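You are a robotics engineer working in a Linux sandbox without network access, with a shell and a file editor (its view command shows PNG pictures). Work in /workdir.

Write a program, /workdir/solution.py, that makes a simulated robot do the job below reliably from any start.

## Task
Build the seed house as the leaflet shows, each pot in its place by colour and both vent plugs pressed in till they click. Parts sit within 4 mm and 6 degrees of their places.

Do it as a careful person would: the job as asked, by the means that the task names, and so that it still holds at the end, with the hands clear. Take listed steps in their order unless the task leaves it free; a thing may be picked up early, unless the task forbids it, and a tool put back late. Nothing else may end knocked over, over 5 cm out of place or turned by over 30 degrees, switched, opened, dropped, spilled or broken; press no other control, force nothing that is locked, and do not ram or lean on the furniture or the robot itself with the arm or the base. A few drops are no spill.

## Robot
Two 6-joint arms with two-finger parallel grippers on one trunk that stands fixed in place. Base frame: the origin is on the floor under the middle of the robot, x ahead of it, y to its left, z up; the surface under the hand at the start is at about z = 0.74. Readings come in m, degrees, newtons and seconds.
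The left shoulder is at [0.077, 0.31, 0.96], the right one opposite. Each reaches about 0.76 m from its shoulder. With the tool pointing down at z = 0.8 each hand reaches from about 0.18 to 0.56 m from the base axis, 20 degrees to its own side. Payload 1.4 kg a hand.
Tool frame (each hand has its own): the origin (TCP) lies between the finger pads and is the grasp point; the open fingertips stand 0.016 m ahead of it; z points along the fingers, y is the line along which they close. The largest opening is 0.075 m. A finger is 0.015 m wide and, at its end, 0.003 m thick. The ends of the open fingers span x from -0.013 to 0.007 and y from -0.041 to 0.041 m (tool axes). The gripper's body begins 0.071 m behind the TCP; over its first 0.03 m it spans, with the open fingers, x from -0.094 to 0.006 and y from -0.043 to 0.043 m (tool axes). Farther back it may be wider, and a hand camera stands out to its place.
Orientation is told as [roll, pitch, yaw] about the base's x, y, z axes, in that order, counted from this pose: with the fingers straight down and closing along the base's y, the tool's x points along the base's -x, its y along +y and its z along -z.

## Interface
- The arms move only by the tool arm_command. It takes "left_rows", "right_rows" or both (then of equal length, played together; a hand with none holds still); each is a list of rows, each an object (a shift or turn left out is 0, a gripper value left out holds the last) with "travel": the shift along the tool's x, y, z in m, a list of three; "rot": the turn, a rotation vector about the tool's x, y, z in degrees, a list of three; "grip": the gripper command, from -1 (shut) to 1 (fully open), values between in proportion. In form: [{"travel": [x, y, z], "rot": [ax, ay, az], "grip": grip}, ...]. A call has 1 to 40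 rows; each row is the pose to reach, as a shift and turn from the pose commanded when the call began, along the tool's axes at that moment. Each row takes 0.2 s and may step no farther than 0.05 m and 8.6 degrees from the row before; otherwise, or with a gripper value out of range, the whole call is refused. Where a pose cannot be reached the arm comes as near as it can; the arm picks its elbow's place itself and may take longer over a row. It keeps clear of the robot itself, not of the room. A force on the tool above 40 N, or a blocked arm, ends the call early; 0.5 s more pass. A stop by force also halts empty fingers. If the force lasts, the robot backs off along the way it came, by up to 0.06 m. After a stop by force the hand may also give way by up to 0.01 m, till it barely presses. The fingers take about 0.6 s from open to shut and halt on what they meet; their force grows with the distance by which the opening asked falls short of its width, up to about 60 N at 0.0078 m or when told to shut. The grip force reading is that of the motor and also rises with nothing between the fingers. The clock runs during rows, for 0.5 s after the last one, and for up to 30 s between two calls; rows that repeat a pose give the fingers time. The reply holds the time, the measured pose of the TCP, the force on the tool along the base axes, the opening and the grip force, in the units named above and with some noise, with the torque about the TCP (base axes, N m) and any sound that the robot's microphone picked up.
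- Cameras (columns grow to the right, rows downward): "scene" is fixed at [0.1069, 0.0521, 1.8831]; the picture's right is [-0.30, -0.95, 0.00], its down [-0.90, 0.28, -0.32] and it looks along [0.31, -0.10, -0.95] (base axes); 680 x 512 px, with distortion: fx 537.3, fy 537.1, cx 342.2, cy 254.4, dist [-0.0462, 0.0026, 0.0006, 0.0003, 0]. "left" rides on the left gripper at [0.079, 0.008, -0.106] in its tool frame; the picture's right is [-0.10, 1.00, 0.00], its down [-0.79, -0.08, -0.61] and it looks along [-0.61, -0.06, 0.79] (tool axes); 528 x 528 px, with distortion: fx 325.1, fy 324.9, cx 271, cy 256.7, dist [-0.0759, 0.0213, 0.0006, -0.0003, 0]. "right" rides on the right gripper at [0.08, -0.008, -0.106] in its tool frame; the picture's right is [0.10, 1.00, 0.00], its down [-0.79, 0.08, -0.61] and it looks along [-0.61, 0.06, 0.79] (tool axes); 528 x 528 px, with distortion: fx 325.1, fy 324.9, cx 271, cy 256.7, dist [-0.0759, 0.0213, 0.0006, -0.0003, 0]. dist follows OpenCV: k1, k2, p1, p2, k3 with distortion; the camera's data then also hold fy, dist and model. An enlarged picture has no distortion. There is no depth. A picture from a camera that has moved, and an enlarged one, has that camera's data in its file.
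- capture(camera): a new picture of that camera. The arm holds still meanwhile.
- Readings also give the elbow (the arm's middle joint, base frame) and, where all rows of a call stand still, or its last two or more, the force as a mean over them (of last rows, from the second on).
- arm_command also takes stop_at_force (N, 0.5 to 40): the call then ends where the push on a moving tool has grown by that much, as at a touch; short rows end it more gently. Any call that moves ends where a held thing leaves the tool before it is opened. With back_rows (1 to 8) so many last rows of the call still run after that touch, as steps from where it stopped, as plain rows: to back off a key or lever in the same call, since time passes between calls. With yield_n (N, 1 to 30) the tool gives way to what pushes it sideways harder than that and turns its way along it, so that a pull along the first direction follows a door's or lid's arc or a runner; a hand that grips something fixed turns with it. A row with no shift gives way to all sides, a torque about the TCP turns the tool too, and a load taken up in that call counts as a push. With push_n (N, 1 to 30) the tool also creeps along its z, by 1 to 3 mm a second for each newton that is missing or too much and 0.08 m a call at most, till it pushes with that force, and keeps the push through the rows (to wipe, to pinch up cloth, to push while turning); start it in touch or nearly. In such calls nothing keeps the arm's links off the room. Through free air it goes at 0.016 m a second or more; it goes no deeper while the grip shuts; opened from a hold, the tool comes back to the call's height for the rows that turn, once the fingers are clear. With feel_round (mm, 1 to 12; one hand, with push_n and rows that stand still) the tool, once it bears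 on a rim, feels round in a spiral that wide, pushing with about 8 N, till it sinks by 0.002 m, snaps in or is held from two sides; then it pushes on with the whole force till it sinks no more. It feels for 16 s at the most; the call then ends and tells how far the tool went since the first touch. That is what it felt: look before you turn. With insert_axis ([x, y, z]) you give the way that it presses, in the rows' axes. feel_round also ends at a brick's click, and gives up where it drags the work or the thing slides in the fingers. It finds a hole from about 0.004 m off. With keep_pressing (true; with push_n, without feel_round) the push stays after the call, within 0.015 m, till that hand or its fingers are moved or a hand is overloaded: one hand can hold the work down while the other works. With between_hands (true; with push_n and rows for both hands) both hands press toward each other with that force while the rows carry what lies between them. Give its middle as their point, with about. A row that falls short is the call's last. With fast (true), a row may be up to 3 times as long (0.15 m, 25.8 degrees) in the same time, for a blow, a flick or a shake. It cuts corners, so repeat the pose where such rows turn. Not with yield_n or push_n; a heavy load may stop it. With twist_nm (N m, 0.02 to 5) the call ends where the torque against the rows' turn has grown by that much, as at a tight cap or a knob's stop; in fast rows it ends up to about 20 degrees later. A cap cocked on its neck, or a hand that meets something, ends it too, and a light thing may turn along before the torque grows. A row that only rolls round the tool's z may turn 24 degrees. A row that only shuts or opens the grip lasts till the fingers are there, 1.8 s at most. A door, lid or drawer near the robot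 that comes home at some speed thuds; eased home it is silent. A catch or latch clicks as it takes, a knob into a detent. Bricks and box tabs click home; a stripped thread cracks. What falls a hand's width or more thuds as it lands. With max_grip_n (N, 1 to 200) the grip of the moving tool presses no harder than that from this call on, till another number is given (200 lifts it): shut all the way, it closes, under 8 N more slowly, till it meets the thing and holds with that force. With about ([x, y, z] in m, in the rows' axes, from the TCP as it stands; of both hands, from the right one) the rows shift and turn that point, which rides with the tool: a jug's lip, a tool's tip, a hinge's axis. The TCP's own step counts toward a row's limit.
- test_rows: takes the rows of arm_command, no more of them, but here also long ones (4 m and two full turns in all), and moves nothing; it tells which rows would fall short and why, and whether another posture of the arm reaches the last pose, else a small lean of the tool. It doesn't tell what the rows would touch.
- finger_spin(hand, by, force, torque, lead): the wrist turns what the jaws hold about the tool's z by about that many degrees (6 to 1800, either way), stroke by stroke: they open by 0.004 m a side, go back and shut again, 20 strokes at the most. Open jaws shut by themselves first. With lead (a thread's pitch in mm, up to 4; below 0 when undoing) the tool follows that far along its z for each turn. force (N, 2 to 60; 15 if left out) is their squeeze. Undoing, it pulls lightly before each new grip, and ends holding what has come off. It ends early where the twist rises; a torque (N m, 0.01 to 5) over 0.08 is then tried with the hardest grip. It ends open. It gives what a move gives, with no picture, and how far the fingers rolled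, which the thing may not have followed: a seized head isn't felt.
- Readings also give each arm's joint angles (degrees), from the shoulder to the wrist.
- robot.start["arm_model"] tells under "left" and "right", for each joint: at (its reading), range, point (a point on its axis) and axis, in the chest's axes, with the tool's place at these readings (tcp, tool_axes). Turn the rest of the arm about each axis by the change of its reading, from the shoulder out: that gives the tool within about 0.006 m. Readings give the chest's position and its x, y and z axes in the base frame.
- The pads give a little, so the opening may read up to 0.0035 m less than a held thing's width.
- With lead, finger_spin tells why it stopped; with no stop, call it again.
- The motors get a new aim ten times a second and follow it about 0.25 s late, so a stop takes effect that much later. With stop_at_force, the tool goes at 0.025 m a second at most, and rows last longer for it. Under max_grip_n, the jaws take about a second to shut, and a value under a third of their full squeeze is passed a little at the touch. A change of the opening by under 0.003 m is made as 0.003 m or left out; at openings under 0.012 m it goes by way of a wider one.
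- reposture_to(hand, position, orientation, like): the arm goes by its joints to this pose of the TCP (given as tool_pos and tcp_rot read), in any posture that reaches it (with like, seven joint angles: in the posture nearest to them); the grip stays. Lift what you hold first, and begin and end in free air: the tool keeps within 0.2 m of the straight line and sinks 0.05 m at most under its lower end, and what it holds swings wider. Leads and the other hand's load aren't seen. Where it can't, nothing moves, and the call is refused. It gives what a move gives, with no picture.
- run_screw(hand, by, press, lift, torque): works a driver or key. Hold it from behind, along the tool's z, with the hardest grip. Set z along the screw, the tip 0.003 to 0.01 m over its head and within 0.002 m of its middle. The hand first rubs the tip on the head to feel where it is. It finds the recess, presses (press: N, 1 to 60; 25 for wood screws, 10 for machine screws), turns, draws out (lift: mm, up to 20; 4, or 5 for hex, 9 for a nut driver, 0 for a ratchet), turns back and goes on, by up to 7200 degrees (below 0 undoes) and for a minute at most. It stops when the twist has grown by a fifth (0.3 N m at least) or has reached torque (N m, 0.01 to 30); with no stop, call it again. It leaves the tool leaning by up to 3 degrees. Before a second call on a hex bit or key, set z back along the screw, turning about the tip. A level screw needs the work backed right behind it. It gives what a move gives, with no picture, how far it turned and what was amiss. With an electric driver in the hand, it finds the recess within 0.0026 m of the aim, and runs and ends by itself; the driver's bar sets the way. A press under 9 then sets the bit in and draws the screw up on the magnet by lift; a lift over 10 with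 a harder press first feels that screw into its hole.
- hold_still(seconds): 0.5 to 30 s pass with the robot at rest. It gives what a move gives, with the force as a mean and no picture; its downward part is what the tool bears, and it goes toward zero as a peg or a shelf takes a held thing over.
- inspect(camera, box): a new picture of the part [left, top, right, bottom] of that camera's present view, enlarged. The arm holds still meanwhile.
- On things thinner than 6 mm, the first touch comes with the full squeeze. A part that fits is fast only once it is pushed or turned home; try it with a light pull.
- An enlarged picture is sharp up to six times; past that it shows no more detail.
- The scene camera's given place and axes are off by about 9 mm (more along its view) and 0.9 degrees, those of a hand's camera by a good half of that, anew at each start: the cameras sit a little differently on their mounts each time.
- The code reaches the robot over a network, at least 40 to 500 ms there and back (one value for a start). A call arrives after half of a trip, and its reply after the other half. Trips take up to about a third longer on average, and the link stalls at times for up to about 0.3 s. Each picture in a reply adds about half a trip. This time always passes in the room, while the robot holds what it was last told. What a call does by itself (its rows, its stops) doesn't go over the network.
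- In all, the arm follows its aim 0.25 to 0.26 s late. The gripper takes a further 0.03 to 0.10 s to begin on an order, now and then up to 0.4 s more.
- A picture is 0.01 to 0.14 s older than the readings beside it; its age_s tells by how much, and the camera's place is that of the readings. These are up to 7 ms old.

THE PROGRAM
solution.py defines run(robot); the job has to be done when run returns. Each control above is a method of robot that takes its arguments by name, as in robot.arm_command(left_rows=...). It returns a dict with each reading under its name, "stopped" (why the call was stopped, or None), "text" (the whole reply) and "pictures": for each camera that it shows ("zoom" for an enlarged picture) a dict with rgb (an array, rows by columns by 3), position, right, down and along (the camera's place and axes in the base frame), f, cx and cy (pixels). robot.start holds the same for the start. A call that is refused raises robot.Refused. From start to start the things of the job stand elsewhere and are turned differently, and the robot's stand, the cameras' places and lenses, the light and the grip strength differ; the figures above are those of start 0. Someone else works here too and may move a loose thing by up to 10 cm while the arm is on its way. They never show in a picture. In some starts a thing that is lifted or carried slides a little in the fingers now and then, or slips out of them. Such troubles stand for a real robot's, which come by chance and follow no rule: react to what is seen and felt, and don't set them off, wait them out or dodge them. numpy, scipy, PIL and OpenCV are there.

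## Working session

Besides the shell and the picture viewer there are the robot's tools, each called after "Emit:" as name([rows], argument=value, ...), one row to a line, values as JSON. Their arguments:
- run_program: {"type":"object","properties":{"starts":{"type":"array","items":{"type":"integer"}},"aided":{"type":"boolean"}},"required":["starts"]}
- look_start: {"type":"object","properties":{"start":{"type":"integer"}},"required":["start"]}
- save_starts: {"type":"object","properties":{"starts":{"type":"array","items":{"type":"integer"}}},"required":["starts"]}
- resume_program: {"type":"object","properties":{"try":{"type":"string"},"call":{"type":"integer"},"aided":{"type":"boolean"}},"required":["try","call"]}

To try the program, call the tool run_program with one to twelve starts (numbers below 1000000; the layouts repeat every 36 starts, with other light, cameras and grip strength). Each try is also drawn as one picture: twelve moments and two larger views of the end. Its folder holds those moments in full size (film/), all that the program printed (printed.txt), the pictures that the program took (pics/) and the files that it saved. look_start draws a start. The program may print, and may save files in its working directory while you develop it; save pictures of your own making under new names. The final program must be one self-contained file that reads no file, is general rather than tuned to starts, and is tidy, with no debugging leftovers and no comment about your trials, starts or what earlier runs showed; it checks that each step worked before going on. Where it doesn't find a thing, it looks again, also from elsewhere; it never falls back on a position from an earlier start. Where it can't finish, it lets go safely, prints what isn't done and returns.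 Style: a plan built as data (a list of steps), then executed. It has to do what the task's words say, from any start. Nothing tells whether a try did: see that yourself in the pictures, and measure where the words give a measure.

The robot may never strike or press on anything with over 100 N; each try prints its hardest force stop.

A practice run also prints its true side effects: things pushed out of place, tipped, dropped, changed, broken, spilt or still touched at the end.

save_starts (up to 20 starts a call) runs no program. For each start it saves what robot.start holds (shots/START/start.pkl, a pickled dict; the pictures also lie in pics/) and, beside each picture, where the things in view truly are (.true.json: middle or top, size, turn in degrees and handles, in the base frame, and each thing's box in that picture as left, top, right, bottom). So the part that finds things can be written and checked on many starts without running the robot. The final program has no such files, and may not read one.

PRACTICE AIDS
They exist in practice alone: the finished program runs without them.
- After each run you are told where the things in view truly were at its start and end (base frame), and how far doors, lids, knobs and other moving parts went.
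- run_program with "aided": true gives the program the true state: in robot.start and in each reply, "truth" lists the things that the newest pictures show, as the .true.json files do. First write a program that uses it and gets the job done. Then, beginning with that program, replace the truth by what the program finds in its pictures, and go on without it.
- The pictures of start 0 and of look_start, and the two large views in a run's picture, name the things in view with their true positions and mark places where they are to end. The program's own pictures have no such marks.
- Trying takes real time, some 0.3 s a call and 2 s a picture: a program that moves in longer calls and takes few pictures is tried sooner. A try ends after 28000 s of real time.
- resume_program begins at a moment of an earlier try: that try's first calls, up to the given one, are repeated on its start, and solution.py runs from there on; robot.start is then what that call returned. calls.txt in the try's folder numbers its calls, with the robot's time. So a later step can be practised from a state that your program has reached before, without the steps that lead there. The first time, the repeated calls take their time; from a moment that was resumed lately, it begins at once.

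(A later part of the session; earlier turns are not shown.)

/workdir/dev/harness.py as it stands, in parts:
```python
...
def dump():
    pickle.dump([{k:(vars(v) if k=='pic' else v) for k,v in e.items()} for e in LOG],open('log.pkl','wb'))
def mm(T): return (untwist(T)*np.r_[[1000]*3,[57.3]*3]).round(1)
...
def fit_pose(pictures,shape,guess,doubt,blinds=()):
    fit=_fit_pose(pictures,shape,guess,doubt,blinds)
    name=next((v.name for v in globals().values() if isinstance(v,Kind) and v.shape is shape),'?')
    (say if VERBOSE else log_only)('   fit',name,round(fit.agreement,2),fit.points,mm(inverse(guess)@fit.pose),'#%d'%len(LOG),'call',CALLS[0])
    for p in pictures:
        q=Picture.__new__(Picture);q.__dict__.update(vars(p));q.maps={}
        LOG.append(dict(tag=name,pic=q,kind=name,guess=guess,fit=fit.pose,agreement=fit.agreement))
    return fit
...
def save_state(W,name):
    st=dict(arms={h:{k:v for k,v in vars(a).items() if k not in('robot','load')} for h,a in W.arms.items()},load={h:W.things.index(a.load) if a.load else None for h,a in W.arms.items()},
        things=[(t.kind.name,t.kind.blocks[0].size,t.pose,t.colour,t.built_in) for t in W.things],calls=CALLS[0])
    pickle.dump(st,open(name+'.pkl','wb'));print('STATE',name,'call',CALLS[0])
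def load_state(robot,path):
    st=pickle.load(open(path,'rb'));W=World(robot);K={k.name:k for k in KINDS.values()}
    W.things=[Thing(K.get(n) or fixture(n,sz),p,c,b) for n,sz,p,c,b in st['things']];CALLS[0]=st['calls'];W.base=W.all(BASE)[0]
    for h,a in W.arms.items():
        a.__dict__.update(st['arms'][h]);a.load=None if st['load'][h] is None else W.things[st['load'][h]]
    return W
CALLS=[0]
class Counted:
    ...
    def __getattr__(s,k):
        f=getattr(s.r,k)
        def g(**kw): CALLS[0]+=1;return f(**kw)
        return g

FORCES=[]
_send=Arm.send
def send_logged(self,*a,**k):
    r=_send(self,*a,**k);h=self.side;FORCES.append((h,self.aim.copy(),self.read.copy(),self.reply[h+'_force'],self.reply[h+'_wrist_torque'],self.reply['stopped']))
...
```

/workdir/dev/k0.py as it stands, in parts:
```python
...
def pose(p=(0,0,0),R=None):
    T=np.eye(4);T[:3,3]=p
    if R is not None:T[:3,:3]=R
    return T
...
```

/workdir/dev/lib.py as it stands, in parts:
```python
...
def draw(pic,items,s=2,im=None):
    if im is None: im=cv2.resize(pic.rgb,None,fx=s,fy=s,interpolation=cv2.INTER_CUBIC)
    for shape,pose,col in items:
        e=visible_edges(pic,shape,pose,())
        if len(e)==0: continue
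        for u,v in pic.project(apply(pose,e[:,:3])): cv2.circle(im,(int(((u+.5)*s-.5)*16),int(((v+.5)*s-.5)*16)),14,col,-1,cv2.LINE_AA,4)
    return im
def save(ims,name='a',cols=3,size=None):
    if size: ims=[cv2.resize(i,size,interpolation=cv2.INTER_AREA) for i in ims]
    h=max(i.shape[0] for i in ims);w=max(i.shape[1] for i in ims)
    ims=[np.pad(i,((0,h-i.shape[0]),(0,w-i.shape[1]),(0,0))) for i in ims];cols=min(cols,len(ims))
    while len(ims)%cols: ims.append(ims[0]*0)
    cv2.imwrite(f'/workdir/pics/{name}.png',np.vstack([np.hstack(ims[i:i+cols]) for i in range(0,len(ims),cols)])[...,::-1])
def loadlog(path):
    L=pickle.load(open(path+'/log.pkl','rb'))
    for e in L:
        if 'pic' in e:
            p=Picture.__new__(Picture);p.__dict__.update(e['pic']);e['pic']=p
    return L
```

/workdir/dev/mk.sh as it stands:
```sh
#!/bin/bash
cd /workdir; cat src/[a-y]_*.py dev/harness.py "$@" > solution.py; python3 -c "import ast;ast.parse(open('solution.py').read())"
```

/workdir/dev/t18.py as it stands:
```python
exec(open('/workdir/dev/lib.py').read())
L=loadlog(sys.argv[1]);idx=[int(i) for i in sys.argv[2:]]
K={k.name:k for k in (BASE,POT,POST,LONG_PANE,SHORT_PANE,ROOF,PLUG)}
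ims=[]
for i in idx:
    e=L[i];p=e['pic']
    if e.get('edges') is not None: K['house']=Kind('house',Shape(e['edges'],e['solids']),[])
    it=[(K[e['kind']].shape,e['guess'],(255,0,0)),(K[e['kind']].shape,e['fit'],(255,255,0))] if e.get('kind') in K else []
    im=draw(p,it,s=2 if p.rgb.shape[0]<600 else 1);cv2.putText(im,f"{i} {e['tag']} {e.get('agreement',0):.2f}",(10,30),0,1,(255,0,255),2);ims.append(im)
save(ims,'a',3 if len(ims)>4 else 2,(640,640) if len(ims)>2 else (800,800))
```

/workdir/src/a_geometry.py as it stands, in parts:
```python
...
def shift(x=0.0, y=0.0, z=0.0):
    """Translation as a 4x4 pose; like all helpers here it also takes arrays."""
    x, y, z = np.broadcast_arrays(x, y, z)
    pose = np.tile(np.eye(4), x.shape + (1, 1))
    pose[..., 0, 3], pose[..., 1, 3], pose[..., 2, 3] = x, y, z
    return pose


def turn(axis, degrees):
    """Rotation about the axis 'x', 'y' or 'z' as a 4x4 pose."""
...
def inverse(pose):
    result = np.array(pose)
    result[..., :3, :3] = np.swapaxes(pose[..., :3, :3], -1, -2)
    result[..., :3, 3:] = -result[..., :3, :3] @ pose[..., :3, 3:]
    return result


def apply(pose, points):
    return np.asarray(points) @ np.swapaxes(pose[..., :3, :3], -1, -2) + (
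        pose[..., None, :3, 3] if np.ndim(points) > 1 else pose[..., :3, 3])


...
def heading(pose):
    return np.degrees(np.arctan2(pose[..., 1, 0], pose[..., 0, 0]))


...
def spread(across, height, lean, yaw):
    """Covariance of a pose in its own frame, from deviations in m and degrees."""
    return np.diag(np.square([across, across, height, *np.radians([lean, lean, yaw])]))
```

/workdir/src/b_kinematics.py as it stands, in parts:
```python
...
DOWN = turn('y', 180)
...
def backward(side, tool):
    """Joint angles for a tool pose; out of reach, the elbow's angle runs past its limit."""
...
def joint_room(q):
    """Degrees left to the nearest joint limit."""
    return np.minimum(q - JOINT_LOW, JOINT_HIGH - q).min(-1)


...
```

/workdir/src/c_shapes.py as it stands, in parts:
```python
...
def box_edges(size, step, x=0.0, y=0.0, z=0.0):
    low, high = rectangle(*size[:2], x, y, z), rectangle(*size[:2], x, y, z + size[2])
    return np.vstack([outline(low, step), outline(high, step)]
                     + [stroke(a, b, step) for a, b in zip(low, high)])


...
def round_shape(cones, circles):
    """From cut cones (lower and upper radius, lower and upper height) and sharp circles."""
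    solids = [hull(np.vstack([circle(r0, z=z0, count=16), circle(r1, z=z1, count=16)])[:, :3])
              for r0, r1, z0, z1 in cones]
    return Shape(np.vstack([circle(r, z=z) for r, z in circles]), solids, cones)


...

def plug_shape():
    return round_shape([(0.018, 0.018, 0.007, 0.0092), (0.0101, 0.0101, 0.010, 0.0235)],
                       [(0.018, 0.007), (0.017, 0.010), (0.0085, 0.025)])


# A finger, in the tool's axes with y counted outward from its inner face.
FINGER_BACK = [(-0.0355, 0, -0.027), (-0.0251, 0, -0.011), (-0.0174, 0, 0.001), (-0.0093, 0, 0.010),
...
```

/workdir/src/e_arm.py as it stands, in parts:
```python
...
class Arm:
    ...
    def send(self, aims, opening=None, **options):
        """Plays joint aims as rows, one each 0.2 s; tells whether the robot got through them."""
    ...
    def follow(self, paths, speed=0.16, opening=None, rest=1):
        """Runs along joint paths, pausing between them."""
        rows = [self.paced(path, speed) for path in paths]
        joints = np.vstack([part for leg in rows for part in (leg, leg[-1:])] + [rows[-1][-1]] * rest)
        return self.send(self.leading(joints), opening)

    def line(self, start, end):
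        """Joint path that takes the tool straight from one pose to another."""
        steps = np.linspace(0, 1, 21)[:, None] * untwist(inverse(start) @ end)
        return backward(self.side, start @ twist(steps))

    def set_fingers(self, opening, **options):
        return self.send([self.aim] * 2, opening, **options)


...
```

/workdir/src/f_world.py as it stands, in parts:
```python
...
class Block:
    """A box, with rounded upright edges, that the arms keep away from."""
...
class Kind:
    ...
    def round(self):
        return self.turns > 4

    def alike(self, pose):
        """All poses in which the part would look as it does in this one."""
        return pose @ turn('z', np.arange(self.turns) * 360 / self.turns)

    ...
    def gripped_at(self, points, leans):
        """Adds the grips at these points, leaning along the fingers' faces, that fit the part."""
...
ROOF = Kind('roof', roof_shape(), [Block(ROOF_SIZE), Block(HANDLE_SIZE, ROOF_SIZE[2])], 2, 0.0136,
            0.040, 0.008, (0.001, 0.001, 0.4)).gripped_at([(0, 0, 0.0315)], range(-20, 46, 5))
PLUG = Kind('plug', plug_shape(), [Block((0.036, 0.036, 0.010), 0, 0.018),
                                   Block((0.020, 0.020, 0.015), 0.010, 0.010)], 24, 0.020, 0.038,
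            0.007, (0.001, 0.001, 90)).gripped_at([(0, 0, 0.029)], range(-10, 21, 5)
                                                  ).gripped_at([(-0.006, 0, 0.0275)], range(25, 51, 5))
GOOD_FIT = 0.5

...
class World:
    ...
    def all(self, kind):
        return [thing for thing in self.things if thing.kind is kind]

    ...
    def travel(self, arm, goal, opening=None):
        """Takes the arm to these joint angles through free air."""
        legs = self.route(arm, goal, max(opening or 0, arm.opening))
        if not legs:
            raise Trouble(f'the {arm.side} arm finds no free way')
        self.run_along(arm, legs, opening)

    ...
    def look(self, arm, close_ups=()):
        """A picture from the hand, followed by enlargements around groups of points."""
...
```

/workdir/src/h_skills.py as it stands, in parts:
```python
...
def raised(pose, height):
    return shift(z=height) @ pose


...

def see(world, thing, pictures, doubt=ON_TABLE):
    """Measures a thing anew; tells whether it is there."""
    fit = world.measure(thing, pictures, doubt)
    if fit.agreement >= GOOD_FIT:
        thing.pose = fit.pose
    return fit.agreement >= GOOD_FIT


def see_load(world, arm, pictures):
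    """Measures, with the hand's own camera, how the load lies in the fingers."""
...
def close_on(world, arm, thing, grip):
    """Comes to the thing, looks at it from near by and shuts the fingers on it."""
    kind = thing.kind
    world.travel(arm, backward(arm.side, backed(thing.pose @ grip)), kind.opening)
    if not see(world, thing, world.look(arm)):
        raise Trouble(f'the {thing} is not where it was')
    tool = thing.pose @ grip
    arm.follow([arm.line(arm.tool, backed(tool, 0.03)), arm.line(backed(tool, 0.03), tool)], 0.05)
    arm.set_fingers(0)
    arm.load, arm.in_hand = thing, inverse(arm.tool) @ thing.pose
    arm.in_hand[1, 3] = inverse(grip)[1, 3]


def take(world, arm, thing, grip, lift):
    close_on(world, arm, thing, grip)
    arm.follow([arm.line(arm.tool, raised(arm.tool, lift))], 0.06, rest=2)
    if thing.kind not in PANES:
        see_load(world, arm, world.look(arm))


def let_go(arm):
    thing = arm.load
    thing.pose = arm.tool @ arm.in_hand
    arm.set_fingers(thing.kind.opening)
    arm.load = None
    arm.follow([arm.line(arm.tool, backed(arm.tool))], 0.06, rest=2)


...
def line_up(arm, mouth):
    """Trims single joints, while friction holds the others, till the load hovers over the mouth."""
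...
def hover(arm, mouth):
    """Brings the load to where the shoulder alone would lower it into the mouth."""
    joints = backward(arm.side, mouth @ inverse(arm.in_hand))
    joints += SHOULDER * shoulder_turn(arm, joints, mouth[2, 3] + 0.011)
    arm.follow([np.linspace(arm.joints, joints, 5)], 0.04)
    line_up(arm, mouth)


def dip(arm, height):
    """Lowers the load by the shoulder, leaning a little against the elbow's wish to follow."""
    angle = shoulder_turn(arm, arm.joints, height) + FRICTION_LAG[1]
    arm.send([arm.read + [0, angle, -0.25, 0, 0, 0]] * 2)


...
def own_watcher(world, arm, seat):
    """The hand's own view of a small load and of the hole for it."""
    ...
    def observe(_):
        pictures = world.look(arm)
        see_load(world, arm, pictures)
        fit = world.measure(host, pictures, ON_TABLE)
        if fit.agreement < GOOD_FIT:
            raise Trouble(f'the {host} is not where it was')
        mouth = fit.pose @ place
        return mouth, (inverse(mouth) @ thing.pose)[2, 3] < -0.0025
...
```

Emit:
resume_program(try="025_start0", call=568)

```text
start 0: the program ran to its end; ended at 957 s after 9 calls; force stops 0; side effects: none; picture: runs/026_start0/film.png
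truly, at the start (base frame, m): seed house base middle [0.5, -0.016, 0.754], turned 17.0 degrees; seedling pot middle [0.279, 0.008, 0.763], turned 113.0 degrees; seedling pot middle [0.476, 0.172, 0.763], turned -38.0 degrees; seedling pot middle [0.371, 0.35, 0.763], turned 139.0 degrees; seedling pot middle [0.503, 0.279, 0.763], turned 78.0 degrees; seedling pot middle [0.402, 0.271, 0.763], turned -133.0 degrees; seedling pot middle [0.312, 0.174, 0.763], turned 158.0 degrees; corner post middle [0.447, -0.399, 0.808], turned -92.0 degrees; corner post middle [0.499, -0.402, 0.808], turned -92.0 degrees; corner post middle [0.395, -0.397, 0.808], turned -92.0 degrees; corner post middle [0.343, -0.395, 0.808], turned -92.0 degrees; long pane middle [0.436, -0.294, 0.796], turned -5.0 degrees; long pane middle [0.439, -0.258, 0.796], turned -5.0 degrees; short pane middle [0.442, -0.223, 0.796], turned -5.0 degrees; short pane middle [0.445, -0.187, 0.796], turned -5.0 degrees; seed house roof middle [0.544, 0.467, 0.758], turned -71.0 degrees
truly, at the end (base frame, m): seed house base middle [0.426, -0.016, 0.754], turned 2.0 degrees; seedling pot middle [0.279, 0.008, 0.763], turned 113.0 degrees; seedling pot middle [0.49, -0.044, 0.773], turned -58.0 degrees; seedling pot middle [0.503, 0.279, 0.763], turned 78.0 degrees; seedling pot middle [0.402, 0.271, 0.763], turned -133.0 degrees; seedling pot middle [0.425, 0.017, 0.773], turned 163.0 degrees; corner post middle [0.534, -0.086, 0.809], turned -88.0 degrees; corner post middle [0.319, 0.055, 0.808], turned 2.0 degrees; corner post middle [0.324, -0.095, 0.808], turned -88.0 degrees; long pane middle [0.428, -0.091, 0.818], turned 2.0 degrees; short pane middle [0.322, -0.019, 0.818], turned 92.0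 degrees; short pane middle [0.445, -0.187, 0.796], turned -5.0 degrees; seed house roof middle [0.425, -0.014, 0.881], turned -178.0 degrees; vent plug middle [0.582, 0.169, 0.752], turned -175.0 degrees; vent plug middle [0.653, 0.263, 0.752], turned -45.0 degrees; post holder middle [0.42, -0.398, 0.753], turned -92.0 degrees
```

```bash
cd /workdir && cat runs/026_start0/fits.txt; python3 dev/t18.py runs/026_start0 1 3 5 4
```

```text
   fit plug 0.65 148 [ 1.7 -0.9  2.3 -0.  -0.5 -0. ] #0 call 571
   fit plug 0.68 146 [-0.9  0.9 -0.2  0.1  0.   0. ] #2 call 574
   fit plug 0.48 166 [-2.6  1.8 -0.6  0.   0.1  0. ] #4 call 577
```

View /workdir/pics/a.png

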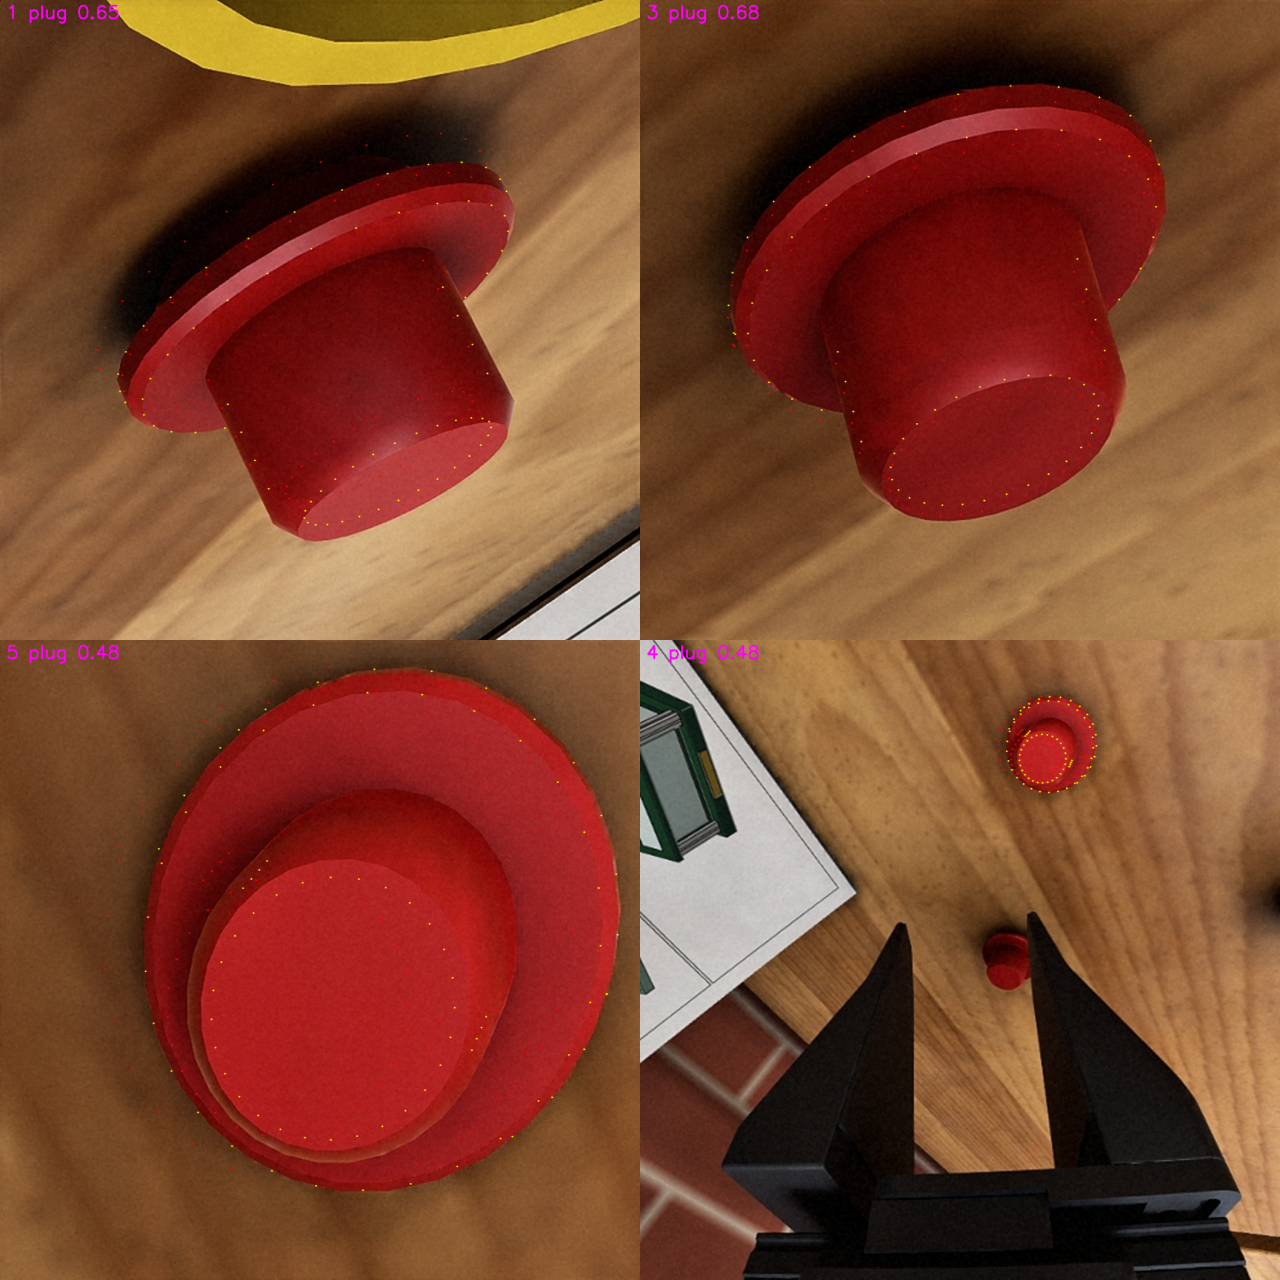

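```bash
cd /workdir && cat > dev/t27.py <<'E'
exec(open('/workdir/dev/lib.py').read())
L=loadlog('runs/026_start0');V=[([L[i]['pic'],L[i+1]['pic']],L[i]['fit']) for i in(0,2,4)];e=loadlog('runs/025_start0')[34];V.append(([e['pic']],e['fit']))
def mk(v):
    rk,rt,zk,zf0,zf1,zt,rf,rc=np.array(v)/1000
    return round_shape([(rf,rf,zf0,zf1),(rk,rk,zt,zk)],[(rf,zf0),(rc,zt),(rt,.025),(rk,zk)])
D=spread(.001,.001,.3,1);D[5,5]=0
def sc(v): 
    F=[fit_pose(p,mk(v),g,D) for p,g in V];return np.array([f.agreement for f in F])
v=np.array([11,9.5,23.5,7,9,10,18,17.]);b=sc(v);print(b)
for it in range(2):
  for i in range(8):
    for d in(-.5,.5,-.25,.25):
        w=v.copy();w[i]+=d;s=sc(w)
        if s.mean()>b.mean()+.003: v,b=w,s
  print(v,b)
save([draw(p[-1],[(mk(v),fit_pose(p,mk(v),g,D).pose,(255,255,0))],1) for p,g in V],'a',2)
E
python3 dev/t27.py
```

```text
[0.627 0.683 0.766 0.573]
[11.    9.5  23.5   7.    9.25  9.5  18.   17.  ] [0.683 0.655 0.821 0.635]
[11.    9.5  23.5   6.25  9.25  9.25 18.   17.  ] [0.812 0.777 0.82  0.553]
```

View /workdir/pics/a.png

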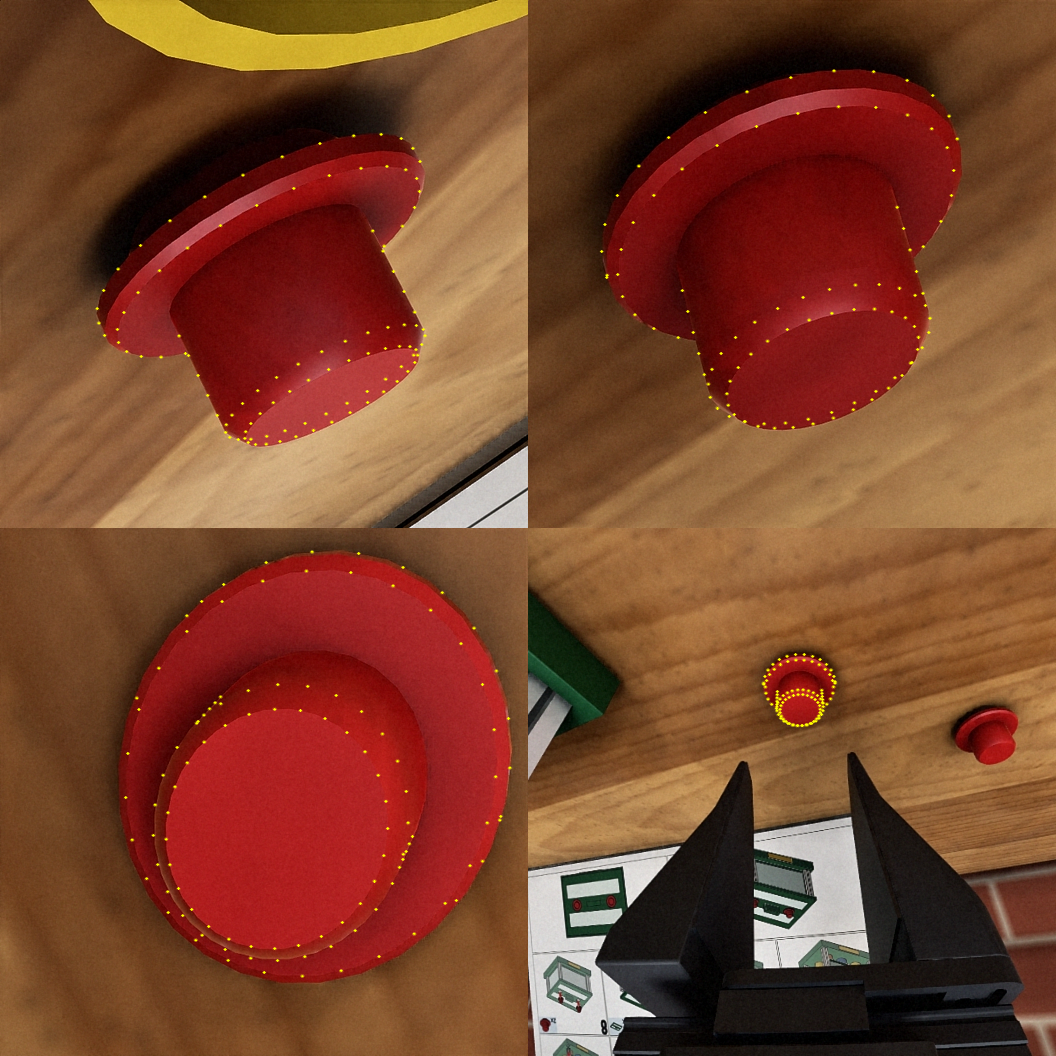

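```bash
cd /workdir && python3 - <<'E'
p='src/c_shapes.py';s=open(p).read()
a=s.index("def plug_shape");b=s.index("# A finger,")
s=s[:a]+'''def plug_shape():
    return round_shape([(0.018, 0.018, 0.006, 0.0085), (0.011, 0.011, 0.009, 0.0235)],
                       [(0.018, 0.006), (0.017, 0.009), (0.011, 0.0235), (0.0095, 0.025)])


'''+s[b:]
open(p,'w').write(s)
p='src/f_world.py';s=open(p).read()
a=s.index("PLUG = Kind(");b=s.index("GOOD_FIT")
s=s[:a]+'''PLUG = Kind('plug', plug_shape(), [Block((0.036, 0.036, 0.009), 0, 0.018),
                                   Block((0.022, 0.022, 0.016), 0.009, 0.011)], 24, 0.021, 0.040,
            0.006, (0.001, 0.001, 90)).gripped_at([(0, 0, 0.028)], range(-10, 21, 5)
                                                  ).gripped_at([(-0.006, 0, 0.0265)], range(25, 56, 5))
'''+s[b:].replace("GOOD_FIT = 0.5","GOOD_FIT = 0.42")
open(p,'w').write(s)
p='src/h_skills.py';s=open(p).read()
s=s.replace("if not see(world, thing, world.look(arm)):","if not see(world, thing, world.look(arm, close_up(thing))):")
s=s.replace("        see_load(world, arm, world.look(arm))","        see_load(world, arm, world.look(arm, close_up(thing)))")
s=s.replace("        pictures = world.look(arm)\n        see_load","        thing.pose = arm.tool @ arm.in_hand\n        pictures = world.look(arm, close_up(thing))\n        see_load")
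s=s.replace("def see(world",'''def close_up(thing):
    """Points around which a picture is to be enlarged; only a plug is small enough to need it."""
    return [apply(thing.pose, box_edges((0.04, 0.04, 0.025), 0.04)[:, :3])] * (thing.kind is PLUG)


def see(world''',1)
s=s.replace("    arm.follow([arm.line(arm.tool, raised(arm.tool, lift))], 0.06, rest=2)\n","    arm.follow([arm.line(arm.tool, raised(arm.tool, lift))], 0.06, rest=2)\n    thing.pose = arm.tool @ arm.in_hand\n")
open(p,'w').write(s)
E
cat > dev/x10.py <<'E'
def best_turn(W,arm,thing,pose,grip):
    P=thing.kind.alike(pose);q=backward(arm.side,P@grip);sc=joint_room(q).clip(max=15)-abs(q[:,5])*.02-abs(q[:,4])*.03;return P[np.argmax(sc)],q[np.argmax(sc)]
def run(robot):
    robot=Counted(robot)
    try:
        W=load_state(robot,'/workdir/runs/025_start0/roof.pkl');L,R=W.arms['left'],W.arms['right'];B=W.base
        roof=W.all(ROOF)[0];roof.pose=min(ROOF.alike(B.pose@shift(z=.1227)),key=lambda T:abs(heading(T)))
        plug=W.all(PLUG)[0]
        g=PLUG.grips[6];plug.pose=best_turn(W,L,plug,plug.pose,g)[0]
        take(W,L,plug,g,.045);print('w',L.opening,mm(g@L.in_hand))
        seat,q=best_turn(W,L,plug,roof.pose@shift(-.0675,0,.0062),g);print(q,seat[:3,3]);save_state(W,'plug')
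        W.travel(L,backward('left',raised(seat,.026)@inverse(L.in_hand)));ob=own_watcher(W,L,seat);mouth,_=ob(0)
        for k in range(3):
            hover(L,mouth);mouth,_=ob(0);line_up(L,mouth);dip(L,mouth[2,3]-.0065);mouth,_=ob(0)
        save_state(W,'plugin');a0=L.aim.copy();T0=L.tool;q0=L.joints
        for d in range(5,50,5):
            L.send([a0+backward('left',raised(T0,-d/1000))-q0]*2);r=L.reply
            print(d,r['left_force'],((L.tool-T0)[:3,3]*1000).round(1),(L.joints-q0).round(1),r['stopped'],[l for l in r['text'].split('\n') if 'ound' in l or 'click' in l],[k for k in r if 'ound' in k])
            if 'click' in r['text'] or r['stopped']: break
        ob(0)
    finally: dump()
E
dev/mk.sh dev/x10.py
```

```text
(no output)
```

Emit:
resume_program(try="025_start0", call=568)

```text
start 0: the program ran to its end; ended at 1001 s after 46 calls; force stops 0; side effects: sh vent0 is still touched; picture: runs/027_start0/film.png
truly, at the start (base frame, m): seed house base middle [0.5, -0.016, 0.754], turned 17.0 degrees; seedling pot middle [0.279, 0.008, 0.763], turned 113.0 degrees; seedling pot middle [0.476, 0.172, 0.763], turned -38.0 degrees; seedling pot middle [0.371, 0.35, 0.763], turned 139.0 degrees; seedling pot middle [0.503, 0.279, 0.763], turned 78.0 degrees; seedling pot middle [0.402, 0.271, 0.763], turned -133.0 degrees; seedling pot middle [0.312, 0.174, 0.763], turned 158.0 degrees; corner post middle [0.447, -0.399, 0.808], turned -92.0 degrees; corner post middle [0.499, -0.402, 0.808], turned -92.0 degrees; corner post middle [0.395, -0.397, 0.808], turned -92.0 degrees; corner post middle [0.343, -0.395, 0.808], turned -92.0 degrees; long pane middle [0.436, -0.294, 0.796], turned -5.0 degrees; long pane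 middle [0.439, -0.258, 0.796], turned -5.0 degrees; short pane middle [0.442, -0.223, 0.796], turned -5.0 degrees; short pane middle [0.445, -0.187, 0.796], turned -5.0 degrees; seed house roof middle [0.544, 0.467, 0.758], turned -71.0 degrees
truly, at the end (base frame, m): seed house base middle [0.426, -0.017, 0.754], turned 2.0 degrees; seedling pot middle [0.279, 0.008, 0.763], turned 113.0 degrees; seedling pot middle [0.491, -0.044, 0.773], turned -58.0 degrees; seedling pot middle [0.371, 0.35, 0.763], turned 139.0 degrees; seedling pot middle [0.503, 0.279, 0.763], turned 78.0 degrees; seedling pot middle [0.402, 0.271, 0.763], turned -133.0 degrees; seedling pot middle [0.425, 0.017, 0.773], turned 163.0 degrees; corner post middle [0.535, -0.088, 0.809], turned -88.0 degrees; corner post middle [0.319, 0.054, 0.809], turned 2.0 degrees; corner post middle [0.325, -0.096, 0.809], turned -88.0 degrees; long pane middle [0.43, -0.091, 0.818], turned 2.0 degrees; short pane middle [0.322, -0.02, 0.818], turned 92.0 degrees; short pane middle [0.445, -0.187, 0.796], turned -5.0 degrees; seed house roof middle [0.429, -0.017, 0.881], turned -178.0 degrees; vent plug middle [0.361, -0.02, 0.882], turned 157.0 degrees; vent plug middle [0.653, 0.263, 0.752], turned -45.0 degrees
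w 0.0203 [ 0.8 -0.1  0.6 -0.  -0.2 -0. ]
[-47.59  28.21  88.41  43.34   1.42  -3.92] [ 0.35 -0.02  0.87]
STATE plug call 576
  obs [-0.9 -0.9 15.3  0.2  0.7 -0.1] new [-0.1 -0.  -0.1] miss [-3.8 -0.7 -0. ]  579
  obs [ 1.5  0.8  7.4  0.2 -1.1  0.1] new [-0. -0. -0.] miss [0.1 1.  0. ]  585
  dip [-5.1, 5.1, 0.8]
  obs [ 0.5  0.  -4.8  0.2  0.4  0.1] new [ 0.  0. -0.] miss [ 1.5 -0.1  0. ] IN 589
  obs [ 0.9 -0.3  6.8 -0.3 -0.9 -0.2] new [ 0.  -0.1 -0.1] miss [-0.5 -0.2 -0. ]  593
  dip [-3.0, 2.1, 1.4]
  obs [ 0.6 -0.  -4.8 -0.   0.4  0. ] new [0. 0. 0.] miss [ 1.6 -0.1  0. ] IN 596
  obs [ 1.7  0.5  6.7 -0.2 -1.   0.1] new [-0.1  0.   0. ] miss [0.4 0.6 0. ]  600
  dip [-4.5, 4.5, -0.5]
  obs [ 0.7 -0.2 -5.1  0.   1.   0.1] new [ 0.1  0.  -0.3] miss [ 1.8 -0.3  0. ] IN 603
STATE plugin call 603
5 [-0.8, 1.1, 3.8] [-0.3 -0.5 -0.1] [-0.1 -0.   0.  -0.1 -0.   0.1] None [] []
10 [-0.3, -1.6, 6.5] [ 0.  -0.9 -0.4] [-0.1 -0.1  0.2 -0.4  0.   0.1] None [] []
15 [0.7, -2.0, 10.0] [ 0.2 -1.3 -0.7] [-0.1 -0.1  0.4 -0.7  0.   0. ] None [] []
20 [0.0, -1.4, 12.5] [ 0.3 -1.7 -1.1] [-0.1 -0.4  1.  -1.4 -0.   0.1] None [] []
25 [1.1, -2.4, 14.6] [ 0.4 -1.8 -1.4] [-0.1 -0.4  1.1 -1.6 -0.   0.1] None [] []
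30 [0.8, -1.7, 14.9] [ 0.8 -2.2 -2.5] [-0.1 -0.4  1.4 -2.1 -0.   0.1] None [] []
35 [-0.9, 0.1, 17.8] [ 1.  -2.1 -2.9] [-0.1 -0.8  2.2 -3.   0.1 -0. ] None [] []
40 [-1.1, -1.0, 19.1] [ 1.  -2.5 -3.1] [-0.1 -1.   2.6 -3.5 -0.   0. ] None [] []
45 [-1.3, -0.7, 21.3] [ 1.2 -2.7 -3.5] [-0.1 -1.1  2.9 -3.9 -0.   0. ] None [] []
  obs [-4.3 -0.  -3.5 -0.5 -0.7 -0. ] new [-5.   0.2  2.7] miss [-3.5 -0.1 -0. ] IN 614
```

```bash
cd /workdir && python3 - <<'E'
p='dev/harness.py';s=open(p).read()
s=s.replace("        def g(**kw): CALLS[0]+=1;return f(**kw)","""        def g(**kw):
            CALLS[0]+=1;r=f(**kw)
            odd=[l for l in r['text'].split('\\n') if l and not l.startswith(('left_','right_','chest','time_s','left joints','right joints'))] if k not in('capture','inspect') else []
            if odd or r['stopped']: print('  !',CALLS[0],k,r['stopped'],odd,{x:r[x] for x in r if not x.startswith(('left','right','chest','time','text','pictures','stopped','truth'))})
            return r""")
open(p,'w').write(s)
E
cat > dev/x10.py <<'E'
def run(robot):
    robot=Counted(robot)
    try:
        W=load_state(robot,'/workdir/runs/027_start0/plug.pkl');L,R=W.arms['left'],W.arms['right'];B=W.base
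        roof=W.all(ROOF)[0];plug=L.load
        P=PLUG.alike(roof.pose@shift(-.0675,0,.0062));seat=P[np.argmin(abs(backward('left',P@inverse(L.in_hand))[:,5]))]
        W.travel(L,backward('left',raised(seat,.026)@inverse(L.in_hand)));ob=own_watcher(W,L,seat);mouth,_=ob(0)
        hover(L,mouth);mouth,_=ob(0);line_up(L,mouth);dip(L,mouth[2,3]-.0065);mouth,_=ob(0)
        let_go(L);plug.pose=mouth@shift(z=-.005);save_state(W,'loose')
        P=PLUG.alike(plug.pose)@shift(z=.025)@turn('y',-10)@DOWN@shift(-.001,0,-.0155);tool=P[np.argmin(abs(backward('left',P)[:,5]))]
        W.travel(L,backward('left',raised(tool,.02)));old=plug.pose;print(see(W,plug,W.look(L,close_up(plug))),mm(inverse(old)@plug.pose));tool=shift(*(plug.pose-old)[:3,3])@tool
        L.set_fingers(0);L.follow([L.line(L.tool,tool)],.03)
        a0=L.aim.copy();T0=L.tool;q0=L.joints
        for d in range(5,75,5):
            L.send([a0+backward('left',raised(T0,-d/1000))-q0]*2);r=L.reply
            print(d,r['left_force'],((L.tool-T0)[:3,3]*1000).round(1),(L.joints-q0).round(1))
            if 'click' in r['text'] or r['stopped']: break
        L.send([a0,a0]);L.follow([L.line(L.tool,raised(L.tool,.03))],.05)
    finally: dump()
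E
dev/mk.sh dev/x10.py
```

```text
(no output)
```

Emit:
resume_program(try="027_start0", call=576)

```text
start 0: the program ran to its end; ended at 1003 s after 33 calls; force stops 0; side effects: none; picture: runs/028_start0/film.png
truly, at the start (base frame, m): seed house base middle [0.5, -0.016, 0.754], turned 17.0 degrees; seedling pot middle [0.279, 0.008, 0.763], turned 113.0 degrees; seedling pot middle [0.476, 0.172, 0.763], turned -38.0 degrees; seedling pot middle [0.371, 0.35, 0.763], turned 139.0 degrees; seedling pot middle [0.503, 0.279, 0.763], turned 78.0 degrees; seedling pot middle [0.402, 0.271, 0.763], turned -133.0 degrees; seedling pot middle [0.312, 0.174, 0.763], turned 158.0 degrees; corner post middle [0.447, -0.399, 0.808], turned -92.0 degrees; corner post middle [0.499, -0.402, 0.808], turned -92.0 degrees; corner post middle [0.395, -0.397, 0.808], turned -92.0 degrees; corner post middle [0.343, -0.395, 0.808], turned -92.0 degrees; long pane middle [0.436, -0.294, 0.796], turned -5.0 degrees; long pane middle [0.439, -0.258, 0.796], turned -5.0 degrees; short pane middle [0.442, -0.223, 0.796], turned -5.0 degrees; short pane middle [0.445, -0.187, 0.796], turned -5.0 degrees; seed house roof middle [0.544, 0.467, 0.758], turned -71.0 degrees
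truly, at the end (base frame, m): seed house base middle [0.426, -0.017, 0.754], turned 2.0 degrees; seedling pot middle [0.279, 0.008, 0.763], turned 113.0 degrees; seedling pot middle [0.371, 0.35, 0.763], turned 139.0 degrees; seedling pot middle [0.503, 0.279, 0.763], turned 78.0 degrees; seedling pot middle [0.402, 0.271, 0.763], turned -133.0 degrees; seedling pot middle [0.425, 0.017, 0.773], turned 163.0 degrees; corner post middle [0.319, 0.055, 0.808], turned 2.0 degrees; corner post middle [0.324, -0.095, 0.808], turned -88.0 degrees; long pane middle [0.429, -0.091, 0.818], turned 2.0 degrees; short pane middle [0.322, -0.02, 0.818], turned 92.0 degrees; short pane middle [0.445, -0.187, 0.796], turned -5.0 degrees; seed house roof middle [0.426, -0.015, 0.881], turned -178.0 degrees; vent plug middle [0.358, -0.018, 0.882], turned 157.0 degrees; vent plug middle [0.653, 0.263, 0.752], turned -45.0 degrees; post holder middle [0.42, -0.398, 0.753], turned -92.0 degrees; pane holder middle [0.44, -0.241, 0.752], turned -5.0 degrees
  obs [-0.9 -0.3 15.1  0.2  0.7  0.3] new [-0.2 -0.1 -0.1] miss [-3.8 -0.1  0. ]  579
  obs [ 1.5 -0.6  8.1  0.2 -1.  -0.3] new [ 0.1  0.1 -0. ] miss [-0.1 -0.4 -0. ]  583
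  dip [-4.4, 2.5, 0.6]
  obs [ 0.5 -0.4 -4.6  0.5  0.1 -0.2] new [ 0.1 -0.   0. ] miss [ 1.4 -0.5 -0. ] IN 586
STATE loose call 588
True [ 1.5 -1.7  0.2  0.1  0.1 -0. ]
5 [2.3, -1.8, 7.0] [ 0.1 -0.1 -0.4] [ 0.   0.   0.  -0.1 -0.   0. ]
10 [6.3, -5.5, 10.6] [ 0.1 -0.2 -0.9] [-0.   0.1  0.1 -0.2  0.  -0. ]
15 [4.3, -3.0, 12.2] [-0.  -0.2 -1.3] [-0.  -0.4  0.9 -0.9  0.  -0. ]
  ! 597 arm_command None ['heard: snap'] {'heard': 'snap'}
20 [6.2, -4.4, 13.4] [-0.2  0.  -2.7] [-0.  -0.6  1.5 -1.4  0.  -0. ]
25 [4.3, -3.7, 15.5] [-0.2 -0.  -2.9] [-0.1 -0.9  2.1 -2.   0.1 -0. ]
30 [3.9, -2.8, 17.6] [-0.3 -0.2 -3.2] [-0.1 -1.5  3.1 -3.1  0.  -0. ]
35 [3.7, -1.7, 19.9] [-0.2 -0.4 -3.6] [-0.1 -1.6  3.5 -3.4  0.  -0. ]
40 [1.6, 0.0, 18.5] [-0.3 -0.4 -3.7] [-0.1 -2.3  4.6 -4.5  0.1 -0.1]
45 [0.5, 1.0, 20.3] [-0.5 -0.5 -4. ] [-0.1 -2.5  5.  -4.9  0.  -0. ]
50 [-0.7, 0.9, 20.8] [-0.3 -0.6 -4.1] [-0.1 -2.8  5.5 -5.4  0.  -0. ]
55 [0.1, 2.0, 24.0] [-0.2 -0.7 -4.5] [-0.1 -2.9  5.8 -5.8  0.  -0. ]
60 [-0.6, 2.6, 26.3] [-0.  -0.9 -4.7] [-0.1 -3.1  6.1 -6.1  0.1 -0. ]
65 [-0.2, 1.0, 27.4] [-0.4 -0.5 -5.8] [-0.1 -3.2  6.5 -6.4  0.1 -0. ]
70 [-1.5, 2.7, 29.7] [-0.6 -0.2 -6.5] [-0.1 -3.4  7.  -6.8  0.1 -0. ]
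```

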